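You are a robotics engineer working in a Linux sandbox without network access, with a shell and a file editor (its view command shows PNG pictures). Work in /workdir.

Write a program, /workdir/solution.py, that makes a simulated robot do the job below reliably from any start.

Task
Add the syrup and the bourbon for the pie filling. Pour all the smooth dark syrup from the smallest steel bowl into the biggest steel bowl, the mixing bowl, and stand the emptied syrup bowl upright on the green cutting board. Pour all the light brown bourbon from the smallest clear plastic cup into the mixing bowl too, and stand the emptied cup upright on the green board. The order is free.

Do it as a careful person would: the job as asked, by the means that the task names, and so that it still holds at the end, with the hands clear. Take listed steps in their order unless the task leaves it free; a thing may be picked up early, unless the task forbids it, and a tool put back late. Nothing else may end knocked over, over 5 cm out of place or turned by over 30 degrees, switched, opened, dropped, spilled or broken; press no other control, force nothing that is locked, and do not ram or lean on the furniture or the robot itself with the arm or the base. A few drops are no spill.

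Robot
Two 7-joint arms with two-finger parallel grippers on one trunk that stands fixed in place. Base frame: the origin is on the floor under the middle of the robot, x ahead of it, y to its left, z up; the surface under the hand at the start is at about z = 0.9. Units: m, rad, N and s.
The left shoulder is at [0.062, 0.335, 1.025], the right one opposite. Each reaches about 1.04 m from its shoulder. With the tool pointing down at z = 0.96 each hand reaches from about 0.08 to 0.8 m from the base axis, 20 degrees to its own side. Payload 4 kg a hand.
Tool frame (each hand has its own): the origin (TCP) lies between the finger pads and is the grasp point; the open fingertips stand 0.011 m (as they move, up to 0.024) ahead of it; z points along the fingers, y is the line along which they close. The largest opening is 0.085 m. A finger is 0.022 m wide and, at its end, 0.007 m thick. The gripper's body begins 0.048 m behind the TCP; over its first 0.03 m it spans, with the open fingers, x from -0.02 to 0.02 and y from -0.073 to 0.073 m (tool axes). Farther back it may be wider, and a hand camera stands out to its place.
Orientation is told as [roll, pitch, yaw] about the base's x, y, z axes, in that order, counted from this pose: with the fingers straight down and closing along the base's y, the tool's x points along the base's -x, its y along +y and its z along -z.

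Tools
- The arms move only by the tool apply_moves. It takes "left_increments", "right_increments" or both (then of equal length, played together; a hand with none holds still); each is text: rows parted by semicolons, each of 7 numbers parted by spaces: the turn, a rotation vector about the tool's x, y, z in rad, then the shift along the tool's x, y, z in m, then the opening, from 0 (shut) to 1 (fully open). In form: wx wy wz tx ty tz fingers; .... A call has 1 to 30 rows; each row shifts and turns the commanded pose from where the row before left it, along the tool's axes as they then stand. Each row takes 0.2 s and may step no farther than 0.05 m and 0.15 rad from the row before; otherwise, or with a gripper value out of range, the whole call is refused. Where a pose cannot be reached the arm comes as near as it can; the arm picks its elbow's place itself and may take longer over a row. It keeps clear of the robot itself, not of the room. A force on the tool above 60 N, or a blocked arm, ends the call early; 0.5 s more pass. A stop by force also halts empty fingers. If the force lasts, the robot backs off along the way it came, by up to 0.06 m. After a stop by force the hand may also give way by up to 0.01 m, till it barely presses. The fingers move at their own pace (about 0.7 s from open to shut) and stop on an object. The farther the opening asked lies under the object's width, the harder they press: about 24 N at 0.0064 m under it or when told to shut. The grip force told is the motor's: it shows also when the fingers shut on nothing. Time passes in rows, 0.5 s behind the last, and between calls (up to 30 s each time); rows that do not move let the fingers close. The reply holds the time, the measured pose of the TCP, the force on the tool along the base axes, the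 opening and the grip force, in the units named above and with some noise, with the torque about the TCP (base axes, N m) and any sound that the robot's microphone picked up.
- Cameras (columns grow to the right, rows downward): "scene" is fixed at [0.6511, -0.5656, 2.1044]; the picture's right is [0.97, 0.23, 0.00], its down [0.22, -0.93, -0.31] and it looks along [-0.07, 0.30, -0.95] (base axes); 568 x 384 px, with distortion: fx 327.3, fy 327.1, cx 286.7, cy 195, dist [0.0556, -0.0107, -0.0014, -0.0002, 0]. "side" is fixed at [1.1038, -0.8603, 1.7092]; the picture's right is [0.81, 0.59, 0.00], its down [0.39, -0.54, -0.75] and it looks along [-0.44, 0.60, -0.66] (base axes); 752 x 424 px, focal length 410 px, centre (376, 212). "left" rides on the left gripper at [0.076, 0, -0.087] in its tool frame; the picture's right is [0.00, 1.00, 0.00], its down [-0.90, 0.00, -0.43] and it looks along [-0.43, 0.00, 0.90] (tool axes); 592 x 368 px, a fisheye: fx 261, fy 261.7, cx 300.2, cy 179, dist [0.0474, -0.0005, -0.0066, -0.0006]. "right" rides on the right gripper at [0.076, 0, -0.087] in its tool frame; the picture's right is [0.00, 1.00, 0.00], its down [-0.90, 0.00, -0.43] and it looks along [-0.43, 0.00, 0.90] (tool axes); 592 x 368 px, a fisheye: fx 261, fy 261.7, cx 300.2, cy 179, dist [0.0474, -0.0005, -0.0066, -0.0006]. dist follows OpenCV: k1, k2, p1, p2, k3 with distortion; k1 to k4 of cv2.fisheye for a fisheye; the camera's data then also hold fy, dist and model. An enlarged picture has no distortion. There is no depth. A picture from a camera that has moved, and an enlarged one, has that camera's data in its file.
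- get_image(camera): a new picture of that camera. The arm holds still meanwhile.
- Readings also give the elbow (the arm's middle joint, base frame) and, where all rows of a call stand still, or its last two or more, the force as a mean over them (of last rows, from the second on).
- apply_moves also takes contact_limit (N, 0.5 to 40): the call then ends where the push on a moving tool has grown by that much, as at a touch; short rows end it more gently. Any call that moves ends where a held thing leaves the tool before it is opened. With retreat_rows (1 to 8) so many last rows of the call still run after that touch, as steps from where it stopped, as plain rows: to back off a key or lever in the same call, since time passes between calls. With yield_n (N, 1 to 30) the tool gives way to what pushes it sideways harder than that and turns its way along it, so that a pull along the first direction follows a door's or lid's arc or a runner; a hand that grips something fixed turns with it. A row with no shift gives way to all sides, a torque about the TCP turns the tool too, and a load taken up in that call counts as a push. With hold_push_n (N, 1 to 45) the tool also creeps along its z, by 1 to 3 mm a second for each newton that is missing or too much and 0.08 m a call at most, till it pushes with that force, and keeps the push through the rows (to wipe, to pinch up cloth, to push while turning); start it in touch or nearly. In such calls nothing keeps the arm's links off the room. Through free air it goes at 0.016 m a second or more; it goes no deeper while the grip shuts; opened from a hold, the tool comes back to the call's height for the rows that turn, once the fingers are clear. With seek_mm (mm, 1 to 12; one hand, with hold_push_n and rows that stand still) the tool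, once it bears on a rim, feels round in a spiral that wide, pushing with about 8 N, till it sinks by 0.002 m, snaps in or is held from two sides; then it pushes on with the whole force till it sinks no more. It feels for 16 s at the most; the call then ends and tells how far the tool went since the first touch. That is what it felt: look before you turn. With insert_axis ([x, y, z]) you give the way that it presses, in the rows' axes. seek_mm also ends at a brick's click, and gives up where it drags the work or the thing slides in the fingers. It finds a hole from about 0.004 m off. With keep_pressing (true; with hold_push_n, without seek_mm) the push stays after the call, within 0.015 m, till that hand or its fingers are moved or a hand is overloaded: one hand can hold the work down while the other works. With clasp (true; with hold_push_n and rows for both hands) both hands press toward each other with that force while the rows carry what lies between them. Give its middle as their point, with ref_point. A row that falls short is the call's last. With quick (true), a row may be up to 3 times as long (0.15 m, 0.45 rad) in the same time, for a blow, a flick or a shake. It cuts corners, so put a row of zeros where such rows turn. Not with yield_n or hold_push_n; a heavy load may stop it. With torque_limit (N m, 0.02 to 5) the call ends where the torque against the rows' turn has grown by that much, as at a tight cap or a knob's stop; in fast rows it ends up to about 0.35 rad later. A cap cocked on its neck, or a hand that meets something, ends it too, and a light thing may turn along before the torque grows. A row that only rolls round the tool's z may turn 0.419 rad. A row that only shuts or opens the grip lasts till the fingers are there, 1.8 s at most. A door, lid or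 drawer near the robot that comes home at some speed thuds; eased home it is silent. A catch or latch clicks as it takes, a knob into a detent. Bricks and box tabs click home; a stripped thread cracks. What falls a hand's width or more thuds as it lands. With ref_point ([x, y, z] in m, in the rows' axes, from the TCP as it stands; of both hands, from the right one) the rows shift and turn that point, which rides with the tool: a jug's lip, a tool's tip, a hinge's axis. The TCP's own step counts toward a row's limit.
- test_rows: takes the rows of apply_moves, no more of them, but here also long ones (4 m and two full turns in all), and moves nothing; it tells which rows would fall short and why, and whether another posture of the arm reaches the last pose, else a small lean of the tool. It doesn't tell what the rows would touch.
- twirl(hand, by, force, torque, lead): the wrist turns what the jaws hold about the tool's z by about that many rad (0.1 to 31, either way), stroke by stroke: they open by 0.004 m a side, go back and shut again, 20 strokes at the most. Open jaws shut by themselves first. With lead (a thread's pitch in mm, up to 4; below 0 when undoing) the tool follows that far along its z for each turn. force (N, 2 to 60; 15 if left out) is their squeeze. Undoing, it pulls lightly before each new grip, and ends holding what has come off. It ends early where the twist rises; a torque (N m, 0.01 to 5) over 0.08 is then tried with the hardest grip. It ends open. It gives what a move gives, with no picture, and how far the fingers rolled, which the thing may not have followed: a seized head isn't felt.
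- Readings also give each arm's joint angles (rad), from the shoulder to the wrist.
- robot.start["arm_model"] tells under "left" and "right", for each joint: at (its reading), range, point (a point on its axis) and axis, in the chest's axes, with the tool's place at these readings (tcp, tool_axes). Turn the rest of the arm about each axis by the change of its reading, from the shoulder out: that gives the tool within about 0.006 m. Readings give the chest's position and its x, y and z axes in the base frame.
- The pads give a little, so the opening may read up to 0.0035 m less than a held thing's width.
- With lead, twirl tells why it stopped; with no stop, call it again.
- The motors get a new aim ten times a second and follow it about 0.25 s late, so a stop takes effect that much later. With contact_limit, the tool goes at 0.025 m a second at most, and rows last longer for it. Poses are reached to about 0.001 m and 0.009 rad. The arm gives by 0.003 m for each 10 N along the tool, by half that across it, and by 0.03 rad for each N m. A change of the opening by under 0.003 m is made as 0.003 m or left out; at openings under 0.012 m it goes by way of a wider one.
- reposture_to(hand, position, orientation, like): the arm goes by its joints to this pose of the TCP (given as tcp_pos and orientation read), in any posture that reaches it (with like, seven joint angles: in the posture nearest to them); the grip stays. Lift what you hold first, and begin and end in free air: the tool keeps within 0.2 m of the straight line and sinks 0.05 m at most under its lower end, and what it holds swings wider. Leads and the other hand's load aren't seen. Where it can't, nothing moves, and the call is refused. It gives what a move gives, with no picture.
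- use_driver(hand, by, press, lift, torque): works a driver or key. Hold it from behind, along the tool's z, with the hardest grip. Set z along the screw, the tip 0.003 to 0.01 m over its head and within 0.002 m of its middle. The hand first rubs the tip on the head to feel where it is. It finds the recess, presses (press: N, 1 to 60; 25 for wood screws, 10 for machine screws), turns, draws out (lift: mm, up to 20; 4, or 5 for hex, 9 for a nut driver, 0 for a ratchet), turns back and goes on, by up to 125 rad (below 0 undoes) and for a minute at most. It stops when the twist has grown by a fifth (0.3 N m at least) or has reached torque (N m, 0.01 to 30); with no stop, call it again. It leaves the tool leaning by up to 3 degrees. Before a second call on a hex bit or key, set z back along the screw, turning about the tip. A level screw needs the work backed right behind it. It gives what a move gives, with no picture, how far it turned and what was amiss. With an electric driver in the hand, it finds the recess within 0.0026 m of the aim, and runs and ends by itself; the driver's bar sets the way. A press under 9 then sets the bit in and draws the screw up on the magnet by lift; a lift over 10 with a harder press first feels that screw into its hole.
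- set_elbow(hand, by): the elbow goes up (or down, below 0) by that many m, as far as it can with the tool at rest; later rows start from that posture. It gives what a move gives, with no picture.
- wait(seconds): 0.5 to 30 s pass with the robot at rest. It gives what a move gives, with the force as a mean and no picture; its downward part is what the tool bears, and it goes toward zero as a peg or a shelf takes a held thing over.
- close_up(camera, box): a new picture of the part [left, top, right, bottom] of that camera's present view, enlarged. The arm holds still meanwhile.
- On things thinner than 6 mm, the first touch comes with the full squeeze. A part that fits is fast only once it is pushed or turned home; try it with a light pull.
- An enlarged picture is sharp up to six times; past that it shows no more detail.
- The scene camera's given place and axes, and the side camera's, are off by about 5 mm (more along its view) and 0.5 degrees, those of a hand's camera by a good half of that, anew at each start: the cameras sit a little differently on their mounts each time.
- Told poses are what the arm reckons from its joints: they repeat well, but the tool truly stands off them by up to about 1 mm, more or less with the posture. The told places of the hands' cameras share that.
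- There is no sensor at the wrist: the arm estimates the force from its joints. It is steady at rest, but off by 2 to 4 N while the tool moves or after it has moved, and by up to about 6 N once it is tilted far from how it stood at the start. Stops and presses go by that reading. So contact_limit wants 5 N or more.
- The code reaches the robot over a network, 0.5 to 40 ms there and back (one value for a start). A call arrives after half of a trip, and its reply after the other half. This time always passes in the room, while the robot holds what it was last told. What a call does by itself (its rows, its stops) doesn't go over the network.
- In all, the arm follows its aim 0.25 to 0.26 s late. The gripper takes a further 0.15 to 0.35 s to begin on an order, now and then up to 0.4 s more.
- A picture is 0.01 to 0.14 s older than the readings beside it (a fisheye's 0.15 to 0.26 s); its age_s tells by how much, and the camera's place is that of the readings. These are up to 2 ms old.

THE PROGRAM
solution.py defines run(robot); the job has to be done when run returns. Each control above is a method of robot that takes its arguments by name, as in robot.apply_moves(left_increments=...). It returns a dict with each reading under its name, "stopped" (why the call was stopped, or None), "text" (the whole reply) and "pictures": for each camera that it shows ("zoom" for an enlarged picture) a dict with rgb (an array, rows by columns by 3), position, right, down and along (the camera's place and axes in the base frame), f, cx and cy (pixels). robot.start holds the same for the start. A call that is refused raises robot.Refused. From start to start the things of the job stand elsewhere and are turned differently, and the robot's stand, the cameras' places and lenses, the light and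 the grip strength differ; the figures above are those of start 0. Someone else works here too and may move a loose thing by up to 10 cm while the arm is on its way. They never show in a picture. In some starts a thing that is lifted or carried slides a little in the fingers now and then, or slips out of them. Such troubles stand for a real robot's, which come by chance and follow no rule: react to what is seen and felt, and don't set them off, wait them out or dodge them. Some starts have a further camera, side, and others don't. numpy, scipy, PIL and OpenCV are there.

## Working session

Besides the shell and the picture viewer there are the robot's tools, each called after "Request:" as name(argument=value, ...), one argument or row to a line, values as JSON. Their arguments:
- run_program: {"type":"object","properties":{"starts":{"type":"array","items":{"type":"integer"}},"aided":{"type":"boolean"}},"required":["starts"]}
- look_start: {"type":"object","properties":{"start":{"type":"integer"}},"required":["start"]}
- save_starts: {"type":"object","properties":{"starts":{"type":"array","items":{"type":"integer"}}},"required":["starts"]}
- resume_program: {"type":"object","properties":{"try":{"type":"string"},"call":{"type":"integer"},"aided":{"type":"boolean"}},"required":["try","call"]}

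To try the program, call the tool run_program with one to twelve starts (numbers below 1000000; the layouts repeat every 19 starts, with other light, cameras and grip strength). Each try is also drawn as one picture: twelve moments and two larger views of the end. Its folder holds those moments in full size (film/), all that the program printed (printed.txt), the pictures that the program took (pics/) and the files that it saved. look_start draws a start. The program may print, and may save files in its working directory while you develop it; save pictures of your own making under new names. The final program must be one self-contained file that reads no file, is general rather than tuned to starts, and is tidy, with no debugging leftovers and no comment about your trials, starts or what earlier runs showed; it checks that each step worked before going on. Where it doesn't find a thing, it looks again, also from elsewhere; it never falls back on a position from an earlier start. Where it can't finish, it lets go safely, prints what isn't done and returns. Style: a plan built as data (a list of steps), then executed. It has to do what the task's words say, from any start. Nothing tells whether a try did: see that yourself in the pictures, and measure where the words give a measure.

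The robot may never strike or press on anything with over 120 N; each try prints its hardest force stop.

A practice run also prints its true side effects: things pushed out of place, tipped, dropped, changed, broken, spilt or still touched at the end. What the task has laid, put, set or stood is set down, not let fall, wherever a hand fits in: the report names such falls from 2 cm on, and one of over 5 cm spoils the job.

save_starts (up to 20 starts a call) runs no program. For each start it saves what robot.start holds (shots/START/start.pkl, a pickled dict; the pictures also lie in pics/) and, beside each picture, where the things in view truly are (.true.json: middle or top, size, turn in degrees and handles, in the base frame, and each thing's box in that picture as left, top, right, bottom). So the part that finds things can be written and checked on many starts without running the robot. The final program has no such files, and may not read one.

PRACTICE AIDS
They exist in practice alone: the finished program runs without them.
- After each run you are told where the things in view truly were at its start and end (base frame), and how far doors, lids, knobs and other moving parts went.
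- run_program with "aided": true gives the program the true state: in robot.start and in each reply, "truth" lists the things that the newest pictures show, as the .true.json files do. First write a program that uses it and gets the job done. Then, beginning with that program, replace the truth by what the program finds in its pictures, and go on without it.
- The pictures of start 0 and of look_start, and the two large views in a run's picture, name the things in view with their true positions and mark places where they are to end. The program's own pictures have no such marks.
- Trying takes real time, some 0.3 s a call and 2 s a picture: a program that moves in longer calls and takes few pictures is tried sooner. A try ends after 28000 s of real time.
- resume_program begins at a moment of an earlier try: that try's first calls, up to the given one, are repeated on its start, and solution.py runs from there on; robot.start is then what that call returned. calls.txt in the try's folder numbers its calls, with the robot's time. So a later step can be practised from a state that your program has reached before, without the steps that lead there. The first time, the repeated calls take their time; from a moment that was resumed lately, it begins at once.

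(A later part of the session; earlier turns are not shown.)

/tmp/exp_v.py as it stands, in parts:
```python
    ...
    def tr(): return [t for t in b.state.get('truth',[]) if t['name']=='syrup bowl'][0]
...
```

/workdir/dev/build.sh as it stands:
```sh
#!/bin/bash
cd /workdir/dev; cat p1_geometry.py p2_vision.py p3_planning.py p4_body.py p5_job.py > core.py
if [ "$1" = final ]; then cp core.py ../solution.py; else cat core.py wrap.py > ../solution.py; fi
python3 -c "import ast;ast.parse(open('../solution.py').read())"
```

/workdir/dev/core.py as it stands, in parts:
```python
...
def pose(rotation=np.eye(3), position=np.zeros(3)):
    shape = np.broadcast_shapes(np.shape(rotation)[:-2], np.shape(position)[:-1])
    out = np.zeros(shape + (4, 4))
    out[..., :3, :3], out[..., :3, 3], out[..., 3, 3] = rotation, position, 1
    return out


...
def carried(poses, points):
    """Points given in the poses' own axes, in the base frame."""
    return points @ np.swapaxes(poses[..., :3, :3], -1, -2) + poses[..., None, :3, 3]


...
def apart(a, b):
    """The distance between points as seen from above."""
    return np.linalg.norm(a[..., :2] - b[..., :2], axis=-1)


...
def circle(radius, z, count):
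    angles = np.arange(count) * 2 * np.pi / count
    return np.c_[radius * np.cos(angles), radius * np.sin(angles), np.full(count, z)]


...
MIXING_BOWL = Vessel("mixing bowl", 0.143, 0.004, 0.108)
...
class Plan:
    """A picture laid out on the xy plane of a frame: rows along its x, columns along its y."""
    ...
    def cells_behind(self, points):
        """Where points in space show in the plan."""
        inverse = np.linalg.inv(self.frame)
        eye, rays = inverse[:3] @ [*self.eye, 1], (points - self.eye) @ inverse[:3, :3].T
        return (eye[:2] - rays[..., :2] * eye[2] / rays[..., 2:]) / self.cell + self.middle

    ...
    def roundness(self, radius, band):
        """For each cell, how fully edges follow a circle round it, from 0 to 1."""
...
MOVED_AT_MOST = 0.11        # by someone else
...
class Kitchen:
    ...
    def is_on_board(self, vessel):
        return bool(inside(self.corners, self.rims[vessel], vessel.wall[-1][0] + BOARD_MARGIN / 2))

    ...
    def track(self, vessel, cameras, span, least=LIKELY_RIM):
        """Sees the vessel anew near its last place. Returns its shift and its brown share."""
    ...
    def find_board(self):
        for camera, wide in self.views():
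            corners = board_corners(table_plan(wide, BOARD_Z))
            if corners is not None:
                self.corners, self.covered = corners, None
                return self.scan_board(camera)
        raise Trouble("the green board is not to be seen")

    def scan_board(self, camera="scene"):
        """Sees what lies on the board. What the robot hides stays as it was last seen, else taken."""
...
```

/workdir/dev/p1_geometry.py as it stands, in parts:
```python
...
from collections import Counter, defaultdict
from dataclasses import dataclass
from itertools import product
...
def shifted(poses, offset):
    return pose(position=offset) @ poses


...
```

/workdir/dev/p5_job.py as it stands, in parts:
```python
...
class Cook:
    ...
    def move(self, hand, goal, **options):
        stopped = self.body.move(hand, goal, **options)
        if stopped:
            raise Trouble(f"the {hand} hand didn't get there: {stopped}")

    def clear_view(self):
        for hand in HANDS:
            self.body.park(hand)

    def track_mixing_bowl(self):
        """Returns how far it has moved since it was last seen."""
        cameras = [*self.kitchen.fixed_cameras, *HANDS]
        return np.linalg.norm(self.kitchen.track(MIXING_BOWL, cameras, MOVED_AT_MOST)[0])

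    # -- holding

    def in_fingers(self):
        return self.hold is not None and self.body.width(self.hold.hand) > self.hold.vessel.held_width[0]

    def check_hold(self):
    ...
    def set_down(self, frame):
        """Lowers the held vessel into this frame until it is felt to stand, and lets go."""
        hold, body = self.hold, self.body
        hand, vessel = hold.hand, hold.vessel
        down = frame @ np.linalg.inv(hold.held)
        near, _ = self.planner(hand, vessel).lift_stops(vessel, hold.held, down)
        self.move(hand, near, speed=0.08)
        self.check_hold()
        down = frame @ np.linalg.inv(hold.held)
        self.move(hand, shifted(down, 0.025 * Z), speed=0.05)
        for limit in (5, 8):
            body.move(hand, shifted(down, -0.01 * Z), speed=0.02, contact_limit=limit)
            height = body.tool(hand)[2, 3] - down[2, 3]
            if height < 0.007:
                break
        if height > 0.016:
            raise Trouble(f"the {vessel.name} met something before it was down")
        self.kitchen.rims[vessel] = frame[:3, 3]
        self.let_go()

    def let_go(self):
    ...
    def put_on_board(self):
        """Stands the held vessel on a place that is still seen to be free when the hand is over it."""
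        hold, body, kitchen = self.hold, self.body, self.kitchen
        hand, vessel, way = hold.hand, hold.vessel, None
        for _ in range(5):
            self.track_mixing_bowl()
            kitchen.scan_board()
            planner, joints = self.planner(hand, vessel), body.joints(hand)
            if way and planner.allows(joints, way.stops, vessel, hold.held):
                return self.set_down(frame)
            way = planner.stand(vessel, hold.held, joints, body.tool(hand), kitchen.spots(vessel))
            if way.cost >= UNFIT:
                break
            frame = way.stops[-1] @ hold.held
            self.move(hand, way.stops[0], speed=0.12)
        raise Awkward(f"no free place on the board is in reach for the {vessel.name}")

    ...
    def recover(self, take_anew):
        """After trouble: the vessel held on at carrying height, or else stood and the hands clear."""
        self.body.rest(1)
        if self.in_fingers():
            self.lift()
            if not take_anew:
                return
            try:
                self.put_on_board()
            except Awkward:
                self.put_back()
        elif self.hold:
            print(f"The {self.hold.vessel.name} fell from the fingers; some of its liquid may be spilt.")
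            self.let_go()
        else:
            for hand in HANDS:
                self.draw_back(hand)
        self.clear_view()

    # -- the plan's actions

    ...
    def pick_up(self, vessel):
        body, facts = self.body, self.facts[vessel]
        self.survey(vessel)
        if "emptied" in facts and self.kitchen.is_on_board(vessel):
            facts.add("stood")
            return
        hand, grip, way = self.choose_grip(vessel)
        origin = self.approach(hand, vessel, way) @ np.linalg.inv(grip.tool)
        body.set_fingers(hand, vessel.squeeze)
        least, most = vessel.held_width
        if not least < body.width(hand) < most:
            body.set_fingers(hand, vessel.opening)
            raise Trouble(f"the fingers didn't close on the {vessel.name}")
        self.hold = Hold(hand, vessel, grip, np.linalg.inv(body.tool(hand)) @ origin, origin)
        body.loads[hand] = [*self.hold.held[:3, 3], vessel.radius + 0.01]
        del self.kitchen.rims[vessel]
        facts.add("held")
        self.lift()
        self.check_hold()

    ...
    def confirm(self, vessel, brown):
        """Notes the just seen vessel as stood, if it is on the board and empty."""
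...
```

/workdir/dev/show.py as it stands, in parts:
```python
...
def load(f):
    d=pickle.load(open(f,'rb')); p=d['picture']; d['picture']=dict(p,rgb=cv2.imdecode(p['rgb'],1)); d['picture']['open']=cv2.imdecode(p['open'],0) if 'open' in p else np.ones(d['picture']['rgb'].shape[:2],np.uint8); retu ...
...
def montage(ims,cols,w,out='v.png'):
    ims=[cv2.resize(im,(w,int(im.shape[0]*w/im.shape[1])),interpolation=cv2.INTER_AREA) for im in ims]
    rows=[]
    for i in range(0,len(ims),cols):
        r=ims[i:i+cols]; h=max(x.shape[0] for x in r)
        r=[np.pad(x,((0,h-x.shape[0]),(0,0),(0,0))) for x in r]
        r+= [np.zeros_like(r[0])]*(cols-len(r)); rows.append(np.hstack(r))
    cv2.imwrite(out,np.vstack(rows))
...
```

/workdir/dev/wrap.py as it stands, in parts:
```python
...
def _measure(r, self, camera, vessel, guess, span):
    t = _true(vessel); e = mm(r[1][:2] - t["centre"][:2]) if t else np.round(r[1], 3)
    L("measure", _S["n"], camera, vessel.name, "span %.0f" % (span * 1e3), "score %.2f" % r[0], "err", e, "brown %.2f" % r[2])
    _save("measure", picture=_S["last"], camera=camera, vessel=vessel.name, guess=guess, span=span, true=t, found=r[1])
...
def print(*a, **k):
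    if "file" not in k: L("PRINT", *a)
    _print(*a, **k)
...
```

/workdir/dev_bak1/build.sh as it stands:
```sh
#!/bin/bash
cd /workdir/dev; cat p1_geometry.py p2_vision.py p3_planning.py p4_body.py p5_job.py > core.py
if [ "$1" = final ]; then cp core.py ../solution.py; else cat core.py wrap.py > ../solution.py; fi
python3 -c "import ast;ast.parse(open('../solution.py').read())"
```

```bash
cd /workdir/runs && for r in 016_start8 017_start6; do echo == $r; cut -c1-200 $r/printed.txt | head -70; done; sed -n '/def run/,$p' 017_start6/solution.py | tail -60
```

```text
== 016_start8
(-40, 22, 0.022) w6.4 tilt3 dz-18 | w6.4 tilt3 dz-17 | w12.8 tilt0 dz-65 | w0.0 tilt0 dz-65 end tilt 0
(-40, 22, 0.019) w6.0 tilt3 dz-20 | w6.0 tilt3 dz-20 | w12.8 tilt0 dz-70 | w0.0 tilt0 dz-68 end tilt 0
(-40, 28, 0.019) w6.0 tilt8 dz-15 | w6.0 tilt9 dz-14 | w12.8 tilt0 dz-69 | w0.0 tilt0 dz-68 end tilt 0
(-40, 16, 0.019) w6.4 tilt0 dz-24 | w6.0 tilt3 dz-27 | w12.8 tilt0 dz-68 | w0.0 tilt0 dz-68 end tilt 0
(-28, 22, 0.02) w4.8 tilt3 dz-22 | w4.8 tilt3 dz-22 | w12.8 tilt0 dz-70 | w0.0 tilt0 dz-70 end tilt 0
(-52, 22, 0.016) w6.4 tilt3 dz-20 | w6.4 tilt3 dz-20 | w13.2 tilt27 dz-56 | w3.2 tilt2 dz-33 end tilt 0
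(-40, 22, 0.016) w5.6 tilt3 dz-23 | w5.6 tilt3 dz-23 | w12.8 tilt0 dz-72 | w0.0 tilt0 dz-72 end tilt 0
(-40, 28, 0.016) w5.6 tilt9 dz-17 | w5.6 tilt9 dz-17 | w12.8 tilt0 dz-71 | w0.0 tilt0 dz-71 end tilt 0
(-28, 22, 0.017) w5.6 tilt3 dz-25 | w5.6 tilt4 dz-24 | w12.8 tilt0 dz-73 | w0.0 tilt0 dz-73 end tilt 0
(-52, 22, 0.014) w6.0 tilt3 dz-23 | w6.0 tilt4 dz-22 | w12.8 tilt0 dz-70 | w0.0 tilt0 dz-70 end tilt 0
(-40, 22, 0.014) w5.6 tilt3 dz-25 | w5.6 tilt3 dz-24 | w12.8 tilt0 dz-73 | w0.0 tilt0 dz-73 end tilt 0
(-40, 22, 0.012) w5.6 tilt3 dz-26 | w5.6 tilt3 dz-26 | w12.8 tilt0 dz-75 | w0.0 tilt0 dz-75 end tilt 0
== 017_start6
(-60, 22, 0.015) w7.1 tilt3 dz-20 | w7.1 tilt3 dz-21 | w0.0 tilt0 dz-66 | w0.0 tilt0 dz-66 end tilt 0
(-52, 22, 0.016) w6.5 tilt4 dz-20 | w6.5 tilt4 dz-21 | w0.0 tilt0 dz-68 | w0.0 tilt0 dz-68 end tilt 0
(-66, 22, 0.014) w8.2 tilt3 dz-21 | w7.5 tilt1 dz-24 | w0.0 tilt0 dz-62 | w0.0 tilt0 dz-62 end tilt 0
(-40, 22, 0.016) w6.1 tilt3 dz-23 | w6.1 tilt3 dz-24 | w0.0 tilt0 dz-71 | w0.0 tilt0 dz-71 end tilt 0
(-60, 22, 0.012) w6.8 tilt4 dz-22 | w6.8 tilt4 dz-22 | w0.0 tilt0 dz-68 | w0.0 tilt0 dz-68 end tilt 0
(-52, 22, 0.013) w6.1 tilt3 dz-24 | w6.1 tilt3 dz-24 | w0.0 tilt0 dz-71 | w0.0 tilt0 dz-71 end tilt 0
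(-40, 22, 0.012) w5.1 tilt2 dz-28 | w5.1 tilt2 dz-27 | w0.0 tilt0 dz-74 | w0.0 tilt0 dz-74 end tilt 0
(-60, 26, 0.014) w9.9 tilt9 dz-9 | w8.2 tilt8 dz-12 | w8.2 tilt19 dz-50 | w8.2 tilt19 dz-50 end tilt 0
(-52, 26, 0.014) w6.5 tilt7 dz-18 | w6.5 tilt7 dz-18 | w0.0 tilt0 dz-71 | w0.0 tilt0 dz-71 end tilt 0
(-40, 22, 0.02) w6.1 tilt2 dz-20 | w6.1 tilt3 dz-19 | w0.0 tilt0 dz-68 | w0.0 tilt0 dz-68 end tilt 0
(-60, 22, 0.018) w9.5 tilt3 dz-16 | w9.5 tilt3 dz-16 | w0.0 tilt0 dz-64 | w0.0 tilt0 dz-64 end tilt 0
def run(robot):
    b=Body.__new__(Body); b.robot=robot; b.state=robot.start; b.opening={'left':0.35,'right':1.0}
    def tr(): return [t for t in b.state.get('truth',[]) if t['name']=='syrup bowl'][0]
    def rep():
        t=tr(); rel=np.array(t['centre'])-b.tool('left')[:3,3]
        return 'w%.1f tilt%d dz%.0f'%(b.width('left')*1e3,t['tilt'],rel[2]*1e3)
    f=b.tool('left')[:3,2]
    for P in TESTS:
        mid=np.array([*tr()['centre'][:2],0.948]); g=rim_pinch2(P[0],P[1],0.0615,P[2])
        yaw=np.arctan2(f[1],f[0])-np.arctan2(g[1,2],g[0,2])
        grasp=pose(turn_about(Z,yaw),mid)@g
        b.move('left',backed(grasp,0.06)); b.move('left',grasp,speed=0.08)
        b.set_fingers('left',0); o=[rep()]
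        b.move('left',shifted(grasp,0.045*Z),speed=0.08); o.append(rep())
        b.state=robot.apply_moves(left_increments=';'.join('0 0 0 0 0 %f %f'%(0.0002*(-1)**i,w) for i,w in enumerate([.1425]*3+[0]*4))); o.append(rep())
        b.opening['left']=0; b.play('left',b.tool('left')[None]); o.append(rep())
        if b.width('left')>0.002: b.move('left',shifted(grasp,-0.002*Z),speed=0.03,contact_limit=5)
        b.set_fingers('left',0.35); b.move('left',backed(b.tool('left'),0.07))
        print(P,' | '.join(o),'end tilt',tr()['tilt'])
        if tr()['tilt']>5: break
```

```bash
cd /workdir/dev && for s in $(seq 0 18); do ls ../shots/$s/pics/*side.png >/dev/null 2>&1 || echo -n "noside:$s "; done; echo; cat > t_mix.py <<'E'
from show import *
import core,glob
from scipy.ndimage import maximum_filter
ims=[]
for f in sorted(glob.glob('../runs/%s_*/d_*_measure.pkl'%sys.argv[1])):
    d=load(f)
    if d['vessel']!='mixing bowl' or d['span']<0.1: continue
    v=MIXING_BOWL; fr=pose(position=[*d['guess'][:2],1.022]); o=[]
    plan=Plan(d['picture'],fr,v.radius+2*v.bead+0.11,v.bead/3); tr=np.array(d['true']['centre'])
    ring_pts=carried(pose(position=[*tr[:2],1.022]),circle(v.rim,0,100)); c=plan.cells_behind(ring_pts).round().astype(int); seen=plan.seen[c[:,0],c[:,1]].mean()
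    for ls in (.55,.3):
        core.LEAST_SEEN=ls; sc=plan.roundness(v.rim,.7*v.bead); near=apart(plan.points,fr[:3,3])<.11; ok=apart(plan.points,tr)<.015
        o.append('%.2f/%.2f'%(sc[ok].max(),sc[near&~ok].max()))
    if seen<.75: print(f[8:-12],d['camera'],'seen %.2f'%seen,o); ims.append((d['picture']['rgb'][...,::-1]*(0.5+0.5*d['picture']['open'][...,None])).astype(np.uint8))
montage(ims[:12],4,330)
E
python3 t_mix.py 018
```

```text
018_start13/d_065 scene seen 0.74 ['0.80/0.43', '0.80/0.43']
018_start13/d_072 scene seen 0.74 ['0.80/0.44', '0.80/0.44']
018_start13/d_110 scene seen 0.30 ['0.42/0.35', '0.77/0.64']
018_start13/d_115 scene seen 0.73 ['0.76/0.42', '0.76/0.42']
018_start13/d_122 scene seen 0.73 ['0.76/0.41', '0.76/0.41']
018_start15/d_038 scene seen 0.72 ['0.79/0.66', '0.79/0.66']
018_start15/d_045 scene seen 0.73 ['0.80/0.67', '0.80/0.67']
018_start15/d_084 scene seen 0.48 ['0.69/0.61', '0.80/0.71']
018_start15/d_087 scene seen 0.73 ['0.77/0.66', '0.77/0.66']
018_start15/d_094 scene seen 0.72 ['0.76/0.65', '0.76/0.65']
018_start16/d_038 scene seen 0.69 ['0.71/0.51', '0.71/0.51']
018_start16/d_045 scene seen 0.70 ['0.71/0.50', '0.71/0.50']
018_start16/d_083 scene seen 0.46 ['0.65/0.39', '0.76/0.46']
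018_start3/d_037 scene seen 0.73 ['0.80/0.60', '0.80/0.60']
018_start3/d_044 scene seen 0.73 ['0.82/0.63', '0.82/0.63']
018_start7/d_043 scene seen 0.74 ['0.75/0.39', '0.75/0.39']
018_start7/d_050 scene seen 0.74 ['0.76/0.40', '0.76/0.40']
018_start7/d_090 scene seen 0.42 ['0.61/0.39', '0.82/0.52']
018_start7/d_093 scene seen 0.68 ['0.74/0.42', '0.74/0.42']
018_start7/d_100 scene seen 0.68 ['0.73/0.41', '0.73/0.41']
```

View /workdir/dev/v.png

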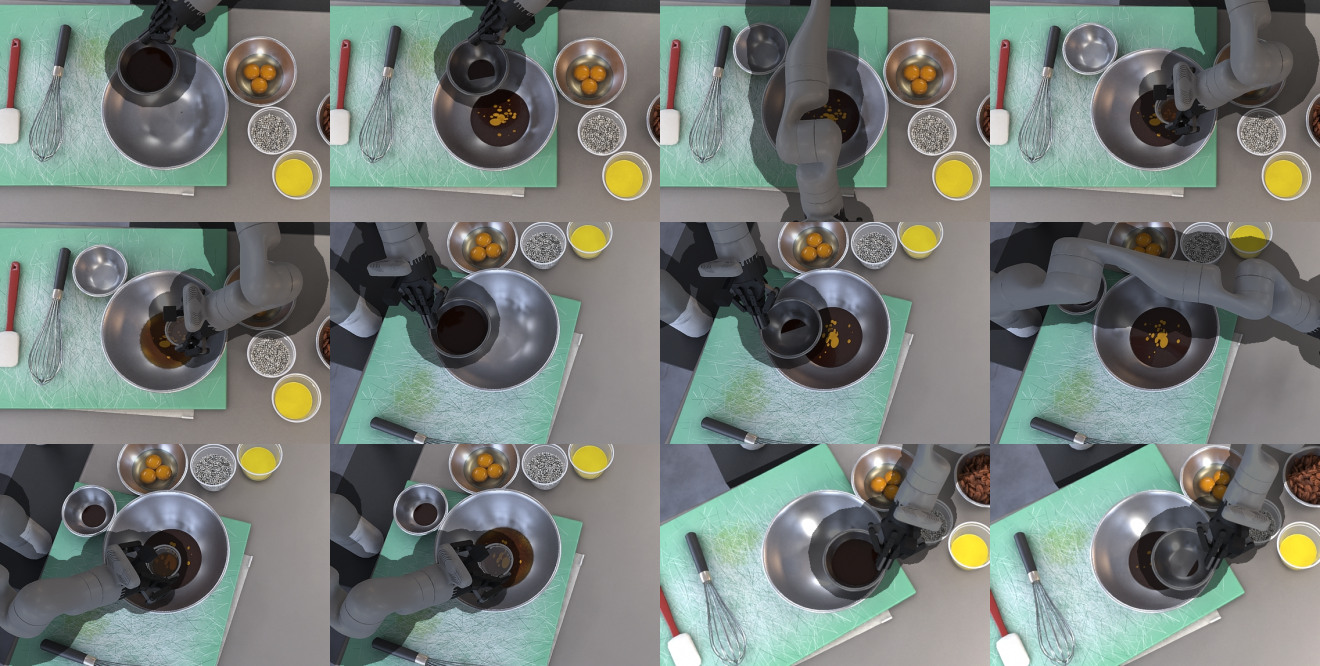

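```bash
cd /workdir/dev && python3 - <<'E'
def sub(f,a,b,n=1):
    s=open(f).read(); assert s.count(a)==n,(f,a,s.count(a)); open(f,'w').write(s.replace(a,b))
sub('p5_job.py','''        return np.linalg.norm(self.kitchen.track(MIXING_BOWL, cameras, MOVED_AT_MOST)[0])
''','''        return np.linalg.norm(self.kitchen.track(MIXING_BOWL, cameras, MOVED_AT_MOST)[0])

    def glance_at_mixing_bowl(self):
        """The same before a move above its rim, where the arm may be hiding it."""
        with suppress(Trouble):
            self.track_mixing_bowl()
''')
sub('p1_geometry.py','from dataclasses','from contextlib import suppress\nfrom dataclasses')
sub('p5_job.py','''            self.track_mixing_bowl()
            kitchen.scan_board()''','''            self.glance_at_mixing_bowl()
            kitchen.scan_board()''')
sub('p5_job.py','''        self.track_mixing_bowl()
        for _ in range(4):
            held''','''        self.glance_at_mixing_bowl()
        for _ in range(4):
            held''')
sub('p5_job.py','''        self.clear_view()
        kitchen.scan_board()
        kitchen.others = []''','''        self.clear_view()
        kitchen.find_board()
        kitchen.others = []''')
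sub('p5_job.py','''        self.clear_view()
        self.confirm(vessel''','''        self.clear_view()
        self.kitchen.find_board()
        self.confirm(vessel''')
sub('p5_job.py','''        self.move(hand, shifted(down, 0.025 * Z), speed=0.05)''','''        self.move(hand, shifted(down, 0.033 * Z), speed=0.05)''')
sub('p5_job.py','''        if height > 0.016:''','''        if height > 0.026:''')
sub('p5_job.py','''        self.kitchen.rims[vessel] = frame[:3, 3]
''','''        self.kitchen.rims[vessel] = frame[:3, 3]
        self.facts[vessel].discard("dropped")
''')
sub('p5_job.py','''            print(f"The {self.hold.vessel.name} fell from the fingers; some of its liquid may be spilt.")
''','''            self.facts[self.hold.vessel] |= {"dropped"}
            print(f"The {self.hold.vessel.name} fell from the fingers; some of its liquid may be spilt.")
''')
sub('p5_job.py','''if "emptied" in facts and self.kitchen.is_on_board(vessel):''','''if "emptied" in facts and "dropped" not in facts and self.kitchen.is_on_board(vessel):''')
E
./build.sh
```

```text
(no output)
```

Request:
run_program(
  starts=[19,20,21,23,25,27,29,30,31,32,34,36],
  aided=true,
)

```text
start 19: the program ran to its end; ended at 203 s after 115 calls; force stops 0; side effects: none; picture: runs/019_start19/film.png
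truly, at the start (base frame, m): syrup bowl middle [0.793, 0.238, 0.924], turned -93.0 degrees; mixing bowl middle [0.525, -0.248, 0.969], turned 90.0 degrees; green cutting board top [0.467, -0.414, 0.914], turned 90.0 degrees; portion cup middle [0.855, 0.101, 0.923], turned 119.0 degrees; egg bowl middle [0.408, -0.03, 0.929], turned 90.0 degrees; egg yolk middle [0.397, -0.009, 0.909]; egg yolk middle [0.396, -0.05, 0.909]; pecan bowl middle [0.52, 0.195, 0.926], turned 90.0 degrees; egg yolk middle [0.432, -0.03, 0.909]; side towel middle [0.275, 0.301, 0.919], its own corners [[0.189, 0.183, 0.932], [0.227, 0.198, 0.925], [0.308, 0.196, 0.932], [0.302, 0.192, 0.927]], 15% lying open; sugar cup middle [0.56, 0.002, 0.938], turned 90.0 degrees; chocolate chip bowl middle [0.438, 0.354, 0.929], turned 90.0 degrees
truly, at the end (base frame, m): syrup bowl middle [0.331, -0.409, 0.939], turned -173.0 degrees; mixing bowl middle [0.525, -0.248, 0.969], turned 90.0 degrees; green cutting board top [0.467, -0.414, 0.914], turned 90.0 degrees; portion cup middle [0.301, -0.217, 0.938], turned 121.0 degrees; balloon whisk middle [0.479, -0.533, 0.942], turned -2.0 degrees; rubber spatula middle [0.472, -0.649, 0.92], turned 2.0 degrees; pastry shell middle [0.517, -0.937, 0.927], turned 90.0 degrees; tart dish middle [0.517, -0.937, 0.922], turned 90.0 degrees
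The job is done.

start 20: the program ran to its end; ended at 217 s after 121 calls; force stops 0; side effects: none; picture: runs/019_start20/film.png
truly, at the start (base frame, m): syrup bowl middle [0.895, 0.205, 0.924], turned 171.0 degrees; mixing bowl middle [0.525, -0.248, 0.969], turned 90.0 degrees; green cutting board top [0.467, -0.414, 0.914], turned 90.0 degrees; portion cup middle [0.816, 0.02, 0.923], turned 134.0 degrees; egg bowl middle [0.408, -0.03, 0.929], turned 90.0 degrees; egg yolk middle [0.396, -0.05, 0.909]; egg yolk middle [0.432, -0.03, 0.909]; egg yolk middle [0.397, -0.009, 0.909]; chocolate chip bowl middle [0.438, 0.354, 0.929], turned 90.0 degrees; side towel middle [0.275, 0.301, 0.919], its own corners [[0.189, 0.183, 0.932], [0.227, 0.198, 0.925], [0.308, 0.196, 0.932], [0.302, 0.191, 0.927]], 15% lying open; sugar cup middle [0.56, 0.002, 0.938], turned 90.0 degrees
truly, at the end (base frame, m): syrup bowl middle [0.285, -0.197, 0.939], turned 83.0 degrees; mixing bowl middle [0.525, -0.248, 0.969], turned 90.0 degrees; green cutting board top [0.467, -0.414, 0.914], turned 90.0 degrees; portion cup middle [0.389, -0.439, 0.938], turned 174.0 degrees; balloon whisk middle [0.479, -0.533, 0.942], turned -2.0 degrees; rubber spatula middle [0.472, -0.649, 0.92], turned 2.0 degrees; pastry shell middle [0.517, -0.937, 0.927], turned 90.0 degrees; tart dish middle [0.517, -0.937, 0.922], turned 90.0 degrees
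The job is done.

start 21: the program ran to its end; ended at 212 s after 122 calls; force stops 0; side effects: none; picture: runs/019_start21/film.png
truly, at the start (base frame, m): syrup bowl middle [0.746, 0.35, 0.924], turned 180.0 degrees; mixing bowl middle [0.475, -0.248, 0.969], turned 90.0 degrees; green cutting board top [0.417, -0.414, 0.914], turned 90.0 degrees; portion cup middle [0.869, 0.031, 0.923], turned -50.0 degrees; pecan bowl middle [0.47, 0.195, 0.926], turned 90.0 degrees; egg bowl middle [0.358, -0.03, 0.929], turned 90.0 degrees; egg yolk middle [0.346, -0.05, 0.909]; egg yolk middle [0.347, -0.009, 0.909]; egg yolk middle [0.382, -0.03, 0.909]; sugar cup middle [0.51, 0.002, 0.938], turned 90.0 degrees; side towel middle [0.225, 0.301, 0.919], its own corners [[0.139, 0.183, 0.932], [0.176, 0.198, 0.925], [0.258, 0.196, 0.932], [0.252, 0.192, 0.927]], 15% lying open; chocolate chip bowl middle [0.388, 0.354, 0.929], turned 90.0 degrees; butter cup middle [0.613, 0.063, 0.938], turned 90.0 degrees; cutting board middle [0.417, -0.414, 0.908], turned 92.0 degrees; non-slip mat middle [0.464, -0.385, 0.901], turned 91.0 degrees
truly, at the end (base frame, m): syrup bowl middle [0.239, -0.186, 0.939], turned 53.0 degrees; mixing bowl middle [0.475, -0.248, 0.969], turned 90.0 degrees; green cutting board top [0.417, -0.414, 0.914], turned 90.0 degrees; portion cup middle [0.299, -0.434, 0.938], turned -87.0 degrees; rubber spatula middle [0.422, -0.649, 0.92], turned 2.0 degrees; balloon whisk middle [0.429, -0.533, 0.942], turned -2.0 degrees; pastry shell middle [0.467, -0.937, 0.927], turned 90.0 degrees; tart dish middle [0.467, -0.937, 0.922], turned 90.0 degrees; sheet pan middle [0.467, -0.955, 0.913], turned 87.0 degrees
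The job is done.

start 23: the program ran to its end; ended at 219 s after 120 calls; force stops 0; side effects: none; picture: runs/019_start23/film.png
truly, at the start (base frame, m): syrup bowl middle [0.796, 0.112, 0.924], turned -47.0 degrees; mixing bowl middle [0.475, -0.298, 0.969], turned 90.0 degrees; green cutting board top [0.417, -0.464, 0.914], turned 90.0 degrees; portion cup middle [0.931, -0.287, 0.923], turned 63.0 degrees; chocolate chip bowl middle [0.388, 0.304, 0.929], turned 90.0 degrees; side towel middle [0.225, 0.251, 0.919], its own corners [[0.139, 0.133, 0.932], [0.177, 0.148, 0.925], [0.258, 0.146, 0.932], [0.252, 0.142, 0.927]], 15% lying open; pecan bowl middle [0.47, 0.145, 0.926], turned 90.0 degrees; egg bowl middle [0.358, -0.08, 0.929], turned 90.0 degrees; egg yolk middle [0.346, -0.1, 0.909]; egg yolk middle [0.382, -0.08, 0.909]; egg yolk middle [0.347, -0.059, 0.909]; cutting board middle [0.417, -0.464, 0.908], turned 92.0 degrees; butter cup middle [0.613, 0.013, 0.938], turned 90.0 degrees
truly, at the end (base frame, m): syrup bowl middle [0.243, -0.237, 0.939], turned -128.0 degrees; mixing bowl middle [0.475, -0.298, 0.969], turned 90.0 degrees; green cutting board top [0.417, -0.464, 0.914], turned 90.0 degrees; portion cup middle [0.263, -0.389, 0.938], turned 134.0 degrees; balloon whisk middle [0.429, -0.583, 0.942], turned -2.0 degrees; rubber spatula middle [0.422, -0.699, 0.92], turned 2.0 degrees; pastry shell middle [0.467, -0.987, 0.927], turned 90.0 degrees; tart dish middle [0.467, -0.987, 0.922], turned 90.0 degrees
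The job is done.

start 25: the program ran to its end; ended at 204 s after 121 calls; force stops 0; side effects: none; picture: runs/019_start25/film.png
truly, at the start (base frame, m): syrup bowl middle [0.816, 0.346, 0.924], turned -89.0 degrees; mixing bowl middle [0.525, -0.198, 0.969], turned 90.0 degrees; green cutting board top [0.467, -0.364, 0.914], turned 90.0 degrees; portion cup middle [0.926, 0.146, 0.923], turned 155.0 degrees; egg bowl middle [0.408, 0.02, 0.929], turned 90.0 degrees; egg yolk middle [0.396, 0.0, 0.909]; egg yolk middle [0.432, 0.02, 0.909]; egg yolk middle [0.397, 0.041, 0.909]; chocolate chip bowl middle [0.438, 0.404, 0.929], turned 90.0 degrees; side towel middle [0.275, 0.351, 0.919], its own corners [[0.189, 0.233, 0.932], [0.227, 0.248, 0.925], [0.308, 0.246, 0.932], [0.302, 0.241, 0.927]], 15% lying open; sugar cup middle [0.56, 0.052, 0.938], turned 90.0 degrees
truly, at the end (base frame, m): syrup bowl middle [0.328, -0.362, 0.939], turned 170.0 degrees; mixing bowl middle [0.525, -0.198, 0.969], turned 90.0 degrees; green cutting board top [0.467, -0.364, 0.914], turned 90.0 degrees; portion cup middle [0.284, -0.135, 0.938], turned 70.0 degrees; rubber spatula middle [0.472, -0.599, 0.92], turned 2.0 degrees; balloon whisk middle [0.479, -0.483, 0.942], turned -2.0 degrees; pastry shell middle [0.517, -0.887, 0.927], turned 90.0 degrees; tart dish middle [0.517, -0.887, 0.922], turned 90.0 degrees; sheet pan middle [0.517, -0.905, 0.913], turned 87.0 degrees
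The job is done.

start 27: the program ran to its end; ended at 213 s after 117 calls; force stops 0; side effects: none; picture: runs/019_start27/film.png
truly, at the start (base frame, m): syrup bowl middle [0.808, 0.216, 0.924], turned -104.0 degrees; mixing bowl middle [0.525, -0.298, 0.969], turned 90.0 degrees; green cutting board top [0.467, -0.464, 0.914], turned 90.0 degrees; portion cup middle [0.783, -0.082, 0.923], turned -60.0 degrees; chocolate chip bowl middle [0.438, 0.304, 0.929], turned 90.0 degrees; side towel middle [0.275, 0.251, 0.919], its own corners [[0.189, 0.133, 0.932], [0.227, 0.148, 0.925], [0.308, 0.146, 0.932], [0.302, 0.142, 0.927]], 15% lying open; pecan bowl middle [0.52, 0.145, 0.926], turned 90.0 degrees; egg bowl middle [0.408, -0.08, 0.929], turned 90.0 degrees; egg yolk middle [0.396, -0.1, 0.909]; egg yolk middle [0.397, -0.059, 0.909]; egg yolk middle [0.432, -0.08, 0.909]
truly, at the end (base frame, m): syrup bowl middle [0.335, -0.46, 0.939], turned 162.0 degrees; mixing bowl middle [0.525, -0.298, 0.969], turned 90.0 degrees; green cutting board top [0.467, -0.464, 0.914], turned 90.0 degrees; portion cup middle [0.307, -0.251, 0.938], turned 177.0 degrees; balloon whisk middle [0.479, -0.583, 0.942], turned -2.0 degrees; rubber spatula middle [0.472, -0.699, 0.92], turned 2.0 degrees
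The job is done.

start 29: the program ran to its end; ended at 313 s after 224 calls; force stops 0; side effects: none; picture: runs/019_start29/film.png
truly, at the start (base frame, m): syrup bowl middle [0.756, 0.299, 0.924], turned 135.0 degrees; mixing bowl middle [0.525, -0.248, 0.969], turned 90.0 degrees; green cutting board top [0.467, -0.414, 0.914], turned 90.0 degrees; portion cup middle [0.957, -0.044, 0.923], turned -10.0 degrees; chocolate chip bowl middle [0.438, 0.354, 0.929], turned 90.0 degrees; pecan bowl middle [0.52, 0.195, 0.926], turned 90.0 degrees; side towel middle [0.275, 0.301, 0.919], its own corners [[0.189, 0.183, 0.932], [0.227, 0.198, 0.925], [0.308, 0.196, 0.932], [0.302, 0.191, 0.927]], 15% lying open; butter cup middle [0.663, 0.063, 0.938], turned 90.0 degrees; egg bowl middle [0.408, -0.03, 0.929], turned 90.0 degrees; egg yolk middle [0.396, -0.05, 0.909]; sugar cup middle [0.56, 0.002, 0.938], turned 90.0 degrees; egg yolk middle [0.432, -0.03, 0.909]; egg yolk middle [0.397, -0.009, 0.909]
truly, at the end (base frame, m): syrup bowl middle [0.334, -0.416, 0.939], turned 37.0 degrees; mixing bowl middle [0.525, -0.248, 0.969], turned 90.0 degrees; green cutting board top [0.467, -0.414, 0.914], turned 90.0 degrees; portion cup middle [0.297, -0.246, 0.938], turned -66.0 degrees; balloon whisk middle [0.479, -0.533, 0.942], turned -2.0 degrees; rubber spatula middle [0.472, -0.649, 0.92], turned 2.0 degrees; pastry shell middle [0.517, -0.937, 0.927], turned 90.0 degrees; tart dish middle [0.517, -0.937, 0.922], turned 90.0 degrees
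Trouble in the step 'stand the bourbon cup on the board': no free place on the board is in reach for the bourbon cup.
Trouble in getting clear: the right hand didn't get there: the arm fell short.
Trouble in getting clear: the right hand didn't get there: the arm fell short.
Trouble in getting clear: the right hand didn't get there: the arm fell short.
Trouble in the step 'stand the bourbon cup on the board': no free place on the board is in reach for the bourbon cup.
Trouble in getting clear: the right hand didn't get there: the arm fell short.
Trouble in getting clear: the right hand didn't get there: the arm fell short.
Trouble in getting clear: the right hand didn't get there: the arm fell short.
Trouble in the step 'stand the bourbon cup on the board': no free place on the board is in reach for the bourbon cup.
Trouble in getting clear: the right hand didn't get there: the arm fell short.
Trouble in getting clear: the right hand didn't get there: the arm fell short.
Trouble in getting clear: the right hand didn't get there: the arm fell short.
Trouble in the step 'stand the bourbon cup on the board': no free place on the board is in reach for the bourbon cup.
Trouble in getting clear: the right hand didn't get there: the arm fell short.
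Trouble in getting clear: the right hand didn't get there: the arm fell short.
Trouble in getting clear: the right hand didn't get there: the arm fell short.
Trouble in the step 'stand the bourbon cup on the board': no free place on the board is in reach for the bourbon cup.
The job is done.

start 30: the program ran to its end; ended at 359 s after 285 calls; force stops 0; side effects: bourbon cup tipped; bourbon cup was dropped, not set down; picture: runs/019_start30/film.png
truly, at the start (base frame, m): syrup bowl middle [0.738, 0.265, 0.924], turned -73.0 degrees; mixing bowl middle [0.525, -0.298, 0.969], turned 90.0 degrees; green cutting board top [0.467, -0.464, 0.914], turned 90.0 degrees; portion cup middle [0.939, -0.098, 0.923], turned -48.0 degrees; chocolate chip bowl middle [0.438, 0.304, 0.929], turned 90.0 degrees; side towel middle [0.275, 0.251, 0.919], its own corners [[0.189, 0.133, 0.932], [0.227, 0.148, 0.925], [0.308, 0.146, 0.932], [0.302, 0.141, 0.927]], 15% lying open; pecan bowl middle [0.52, 0.145, 0.926], turned 90.0 degrees; egg bowl middle [0.408, -0.08, 0.929], turned 90.0 degrees; egg yolk middle [0.396, -0.1, 0.909]; egg yolk middle [0.397, -0.059, 0.909]; egg yolk middle [0.432, -0.08, 0.909]
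truly, at the end (base frame, m): syrup bowl middle [0.334, -0.463, 0.939], turned 175.0 degrees; mixing bowl middle [0.525, -0.298, 0.969], turned 90.0 degrees; green cutting board top [0.467, -0.464, 0.914], turned 90.0 degrees; portion cup middle [0.885, -0.156, 0.931], turned -31.0 degrees; balloon whisk middle [0.479, -0.583, 0.942], turned -2.0 degrees; rubber spatula middle [0.472, -0.699, 0.92], turned 2.0 degrees
Trouble in the step 'stand the bourbon cup on the board': no free place on the board is in reach for the bourbon cup.
Trouble in getting clear: the right hand didn't get there: the arm fell short.
The bourbon cup fell from the fingers; some of its liquid may be spilt.
Trouble in getting clear: the right hand can't rise: the arm fell short.
Trouble in getting clear: the right hand can't rise: the arm fell short.
Trouble in the step 'pick up the bourbon cup': the right hand can't rise: the arm fell short.
Trouble in getting clear: the right hand can't rise: the arm fell short.
Trouble in getting clear: the right hand can't rise: the arm fell short.
Trouble in the step 'pick up the bourbon cup': the bourbon cup is not to be seen standing anywhere.
Trouble in the step 'pick up the bourbon cup': the bourbon cup is not to be seen standing anywhere.
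Trouble in the step 'pick up the bourbon cup': the bourbon cup is not to be seen standing anywhere.
Trouble in the step 'pick up the bourbon cup': the bourbon cup is not to be seen standing anywhere.
Not done: pick up the bourbon cup.
Not done: stand the bourbon cup on the board.
Not done: see the empty bourbon cup on the board.

start 31: the program ran to its end; ended at 205 s after 115 calls; force stops 0; side effects: none; picture: runs/019_start31/film.png
truly, at the start (base frame, m): syrup bowl middle [0.834, 0.28, 0.924], turned -33.0 degrees; mixing bowl middle [0.525, -0.198, 0.969], turned 90.0 degrees; green cutting board top [0.467, -0.364, 0.914], turned 90.0 degrees; portion cup middle [0.997, -0.172, 0.923], turned -143.0 degrees; egg bowl middle [0.408, 0.02, 0.929], turned 90.0 degrees; egg yolk middle [0.397, 0.041, 0.909]; egg yolk middle [0.432, 0.02, 0.909]; egg yolk middle [0.396, 0.0, 0.909]; sugar cup middle [0.56, 0.052, 0.938], turned 90.0 degrees; pecan bowl middle [0.52, 0.245, 0.926], turned 90.0 degrees; cutting board middle [0.467, -0.364, 0.908], turned 92.0 degrees; side towel middle [0.275, 0.351, 0.919], its own corners [[0.189, 0.233, 0.932], [0.227, 0.248, 0.925], [0.308, 0.246, 0.932], [0.302, 0.241, 0.927]], 15% lying open; non-slip mat middle [0.514, -0.335, 0.901], turned 91.0 degrees
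truly, at the end (base frame, m): syrup bowl middle [0.331, -0.359, 0.939], turned -115.0 degrees; mixing bowl middle [0.525, -0.198, 0.969], turned 90.0 degrees; green cutting board top [0.467, -0.364, 0.914], turned 90.0 degrees; portion cup middle [0.28, -0.162, 0.938], turned -55.0 degrees; rubber spatula middle [0.472, -0.599, 0.92], turned 2.0 degrees; balloon whisk middle [0.479, -0.483, 0.942], turned -2.0 degrees; pastry shell middle [0.517, -0.887, 0.927], turned 90.0 degrees; tart dish middle [0.517, -0.887, 0.922], turned 90.0 degrees; sheet pan middle [0.517, -0.905, 0.913], turned 87.0 degrees
The job is done.

start 32: the program ran to its end; ended at 217 s after 117 calls; force stops 0; side effects: none; picture: runs/019_start32/film.png
truly, at the start (base frame, m): syrup bowl middle [0.874, 0.175, 0.924], turned 141.0 degrees; mixing bowl middle [0.525, -0.298, 0.969], turned 90.0 degrees; green cutting board top [0.467, -0.464, 0.914], turned 90.0 degrees; portion cup middle [0.855, -0.253, 0.923], turned 20.0 degrees; chocolate chip bowl middle [0.438, 0.304, 0.929], turned 90.0 degrees; side towel middle [0.275, 0.251, 0.919], its own corners [[0.189, 0.133, 0.932], [0.226, 0.148, 0.925], [0.308, 0.146, 0.932], [0.302, 0.142, 0.927]], 15% lying open; pecan bowl middle [0.52, 0.145, 0.926], turned 90.0 degrees; egg bowl middle [0.408, -0.08, 0.929], turned 90.0 degrees; egg yolk middle [0.396, -0.1, 0.909]; egg yolk middle [0.397, -0.059, 0.909]; egg yolk middle [0.432, -0.08, 0.909]
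truly, at the end (base frame, m): syrup bowl middle [0.335, -0.455, 0.939], turned 51.0 degrees; mixing bowl middle [0.525, -0.298, 0.969], turned 90.0 degrees; green cutting board top [0.467, -0.464, 0.914], turned 90.0 degrees; portion cup middle [0.315, -0.23, 0.938], turned -39.0 degrees; balloon whisk middle [0.479, -0.583, 0.942], turned -2.0 degrees; rubber spatula middle [0.472, -0.699, 0.92], turned 2.0 degrees
The job is done.

start 34: the program ran to its end; ended at 210 s after 120 calls; force stops 0; side effects: none; picture: runs/019_start34/film.png
truly, at the start (base frame, m): syrup bowl middle [0.834, 0.293, 0.924], turned 102.0 degrees; mixing bowl middle [0.475, -0.298, 0.969], turned 90.0 degrees; green cutting board top [0.417, -0.464, 0.914], turned 90.0 degrees; portion cup middle [0.899, -0.206, 0.923], turned 147.0 degrees; pecan bowl middle [0.47, 0.145, 0.926], turned 90.0 degrees; egg bowl middle [0.358, -0.08, 0.929], turned 90.0 degrees; egg yolk middle [0.346, -0.1, 0.909]; egg yolk middle [0.382, -0.08, 0.909]; egg yolk middle [0.347, -0.059, 0.909]; chocolate chip bowl middle [0.388, 0.304, 0.929], turned 90.0 degrees; side towel middle [0.225, 0.251, 0.919], its own corners [[0.139, 0.133, 0.932], [0.177, 0.148, 0.925], [0.258, 0.146, 0.932], [0.252, 0.141, 0.927]], 15% lying open; sugar cup middle [0.51, -0.048, 0.938], turned 90.0 degrees; butter cup middle [0.613, 0.013, 0.938], turned 90.0 degrees
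truly, at the end (base frame, m): syrup bowl middle [0.233, -0.25, 0.939], turned -34.0 degrees; mixing bowl middle [0.475, -0.298, 0.969], turned 90.0 degrees; green cutting board top [0.417, -0.464, 0.914], turned 90.0 degrees; portion cup middle [0.264, -0.443, 0.938], turned -168.0 degrees; balloon whisk middle [0.429, -0.583, 0.942], turned -2.0 degrees; rubber spatula middle [0.422, -0.699, 0.92], turned 2.0 degrees; pastry shell middle [0.467, -0.987, 0.927], turned 90.0 degrees; tart dish middle [0.467, -0.987, 0.922], turned 90.0 degrees
The job is done.

start 36: the program ran to its end; ended at 221 s after 126 calls; force stops 0; side effects: none; picture: runs/019_start36/film.png
truly, at the start (base frame, m): syrup bowl middle [0.83, 0.231, 0.924], turned 25.0 degrees; mixing bowl middle [0.475, -0.298, 0.969], turned 90.0 degrees; green cutting board top [0.417, -0.464, 0.914], turned 90.0 degrees; portion cup middle [0.932, -0.086, 0.923], turned 176.0 degrees; chocolate chip bowl middle [0.388, 0.304, 0.929], turned 90.0 degrees; side towel middle [0.225, 0.251, 0.919], its own corners [[0.139, 0.133, 0.932], [0.176, 0.148, 0.925], [0.258, 0.146, 0.932], [0.252, 0.142, 0.927]], 15% lying open; pecan bowl middle [0.47, 0.145, 0.926], turned 90.0 degrees; egg bowl middle [0.358, -0.08, 0.929], turned 90.0 degrees; egg yolk middle [0.346, -0.1, 0.909]; egg yolk middle [0.382, -0.08, 0.909]; egg yolk middle [0.347, -0.059, 0.909]; sugar cup middle [0.51, -0.048, 0.938], turned 90.0 degrees; butter cup middle [0.613, 0.013, 0.938], turned 90.0 degrees
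truly, at the end (base frame, m): syrup bowl middle [0.245, -0.244, 0.939], turned -97.0 degrees; mixing bowl middle [0.475, -0.298, 0.969], turned 90.0 degrees; green cutting board top [0.417, -0.464, 0.914], turned 90.0 degrees; portion cup middle [0.327, -0.461, 0.938], turned -152.0 degrees; balloon whisk middle [0.429, -0.583, 0.942], turned -2.0 degrees; rubber spatula middle [0.422, -0.699, 0.92], turned 2.0 degrees; pastry shell middle [0.467, -0.987, 0.927], turned 90.0 degrees; tart dish middle [0.467, -0.987, 0.922], turned 90.0 degrees
The job is done.
```

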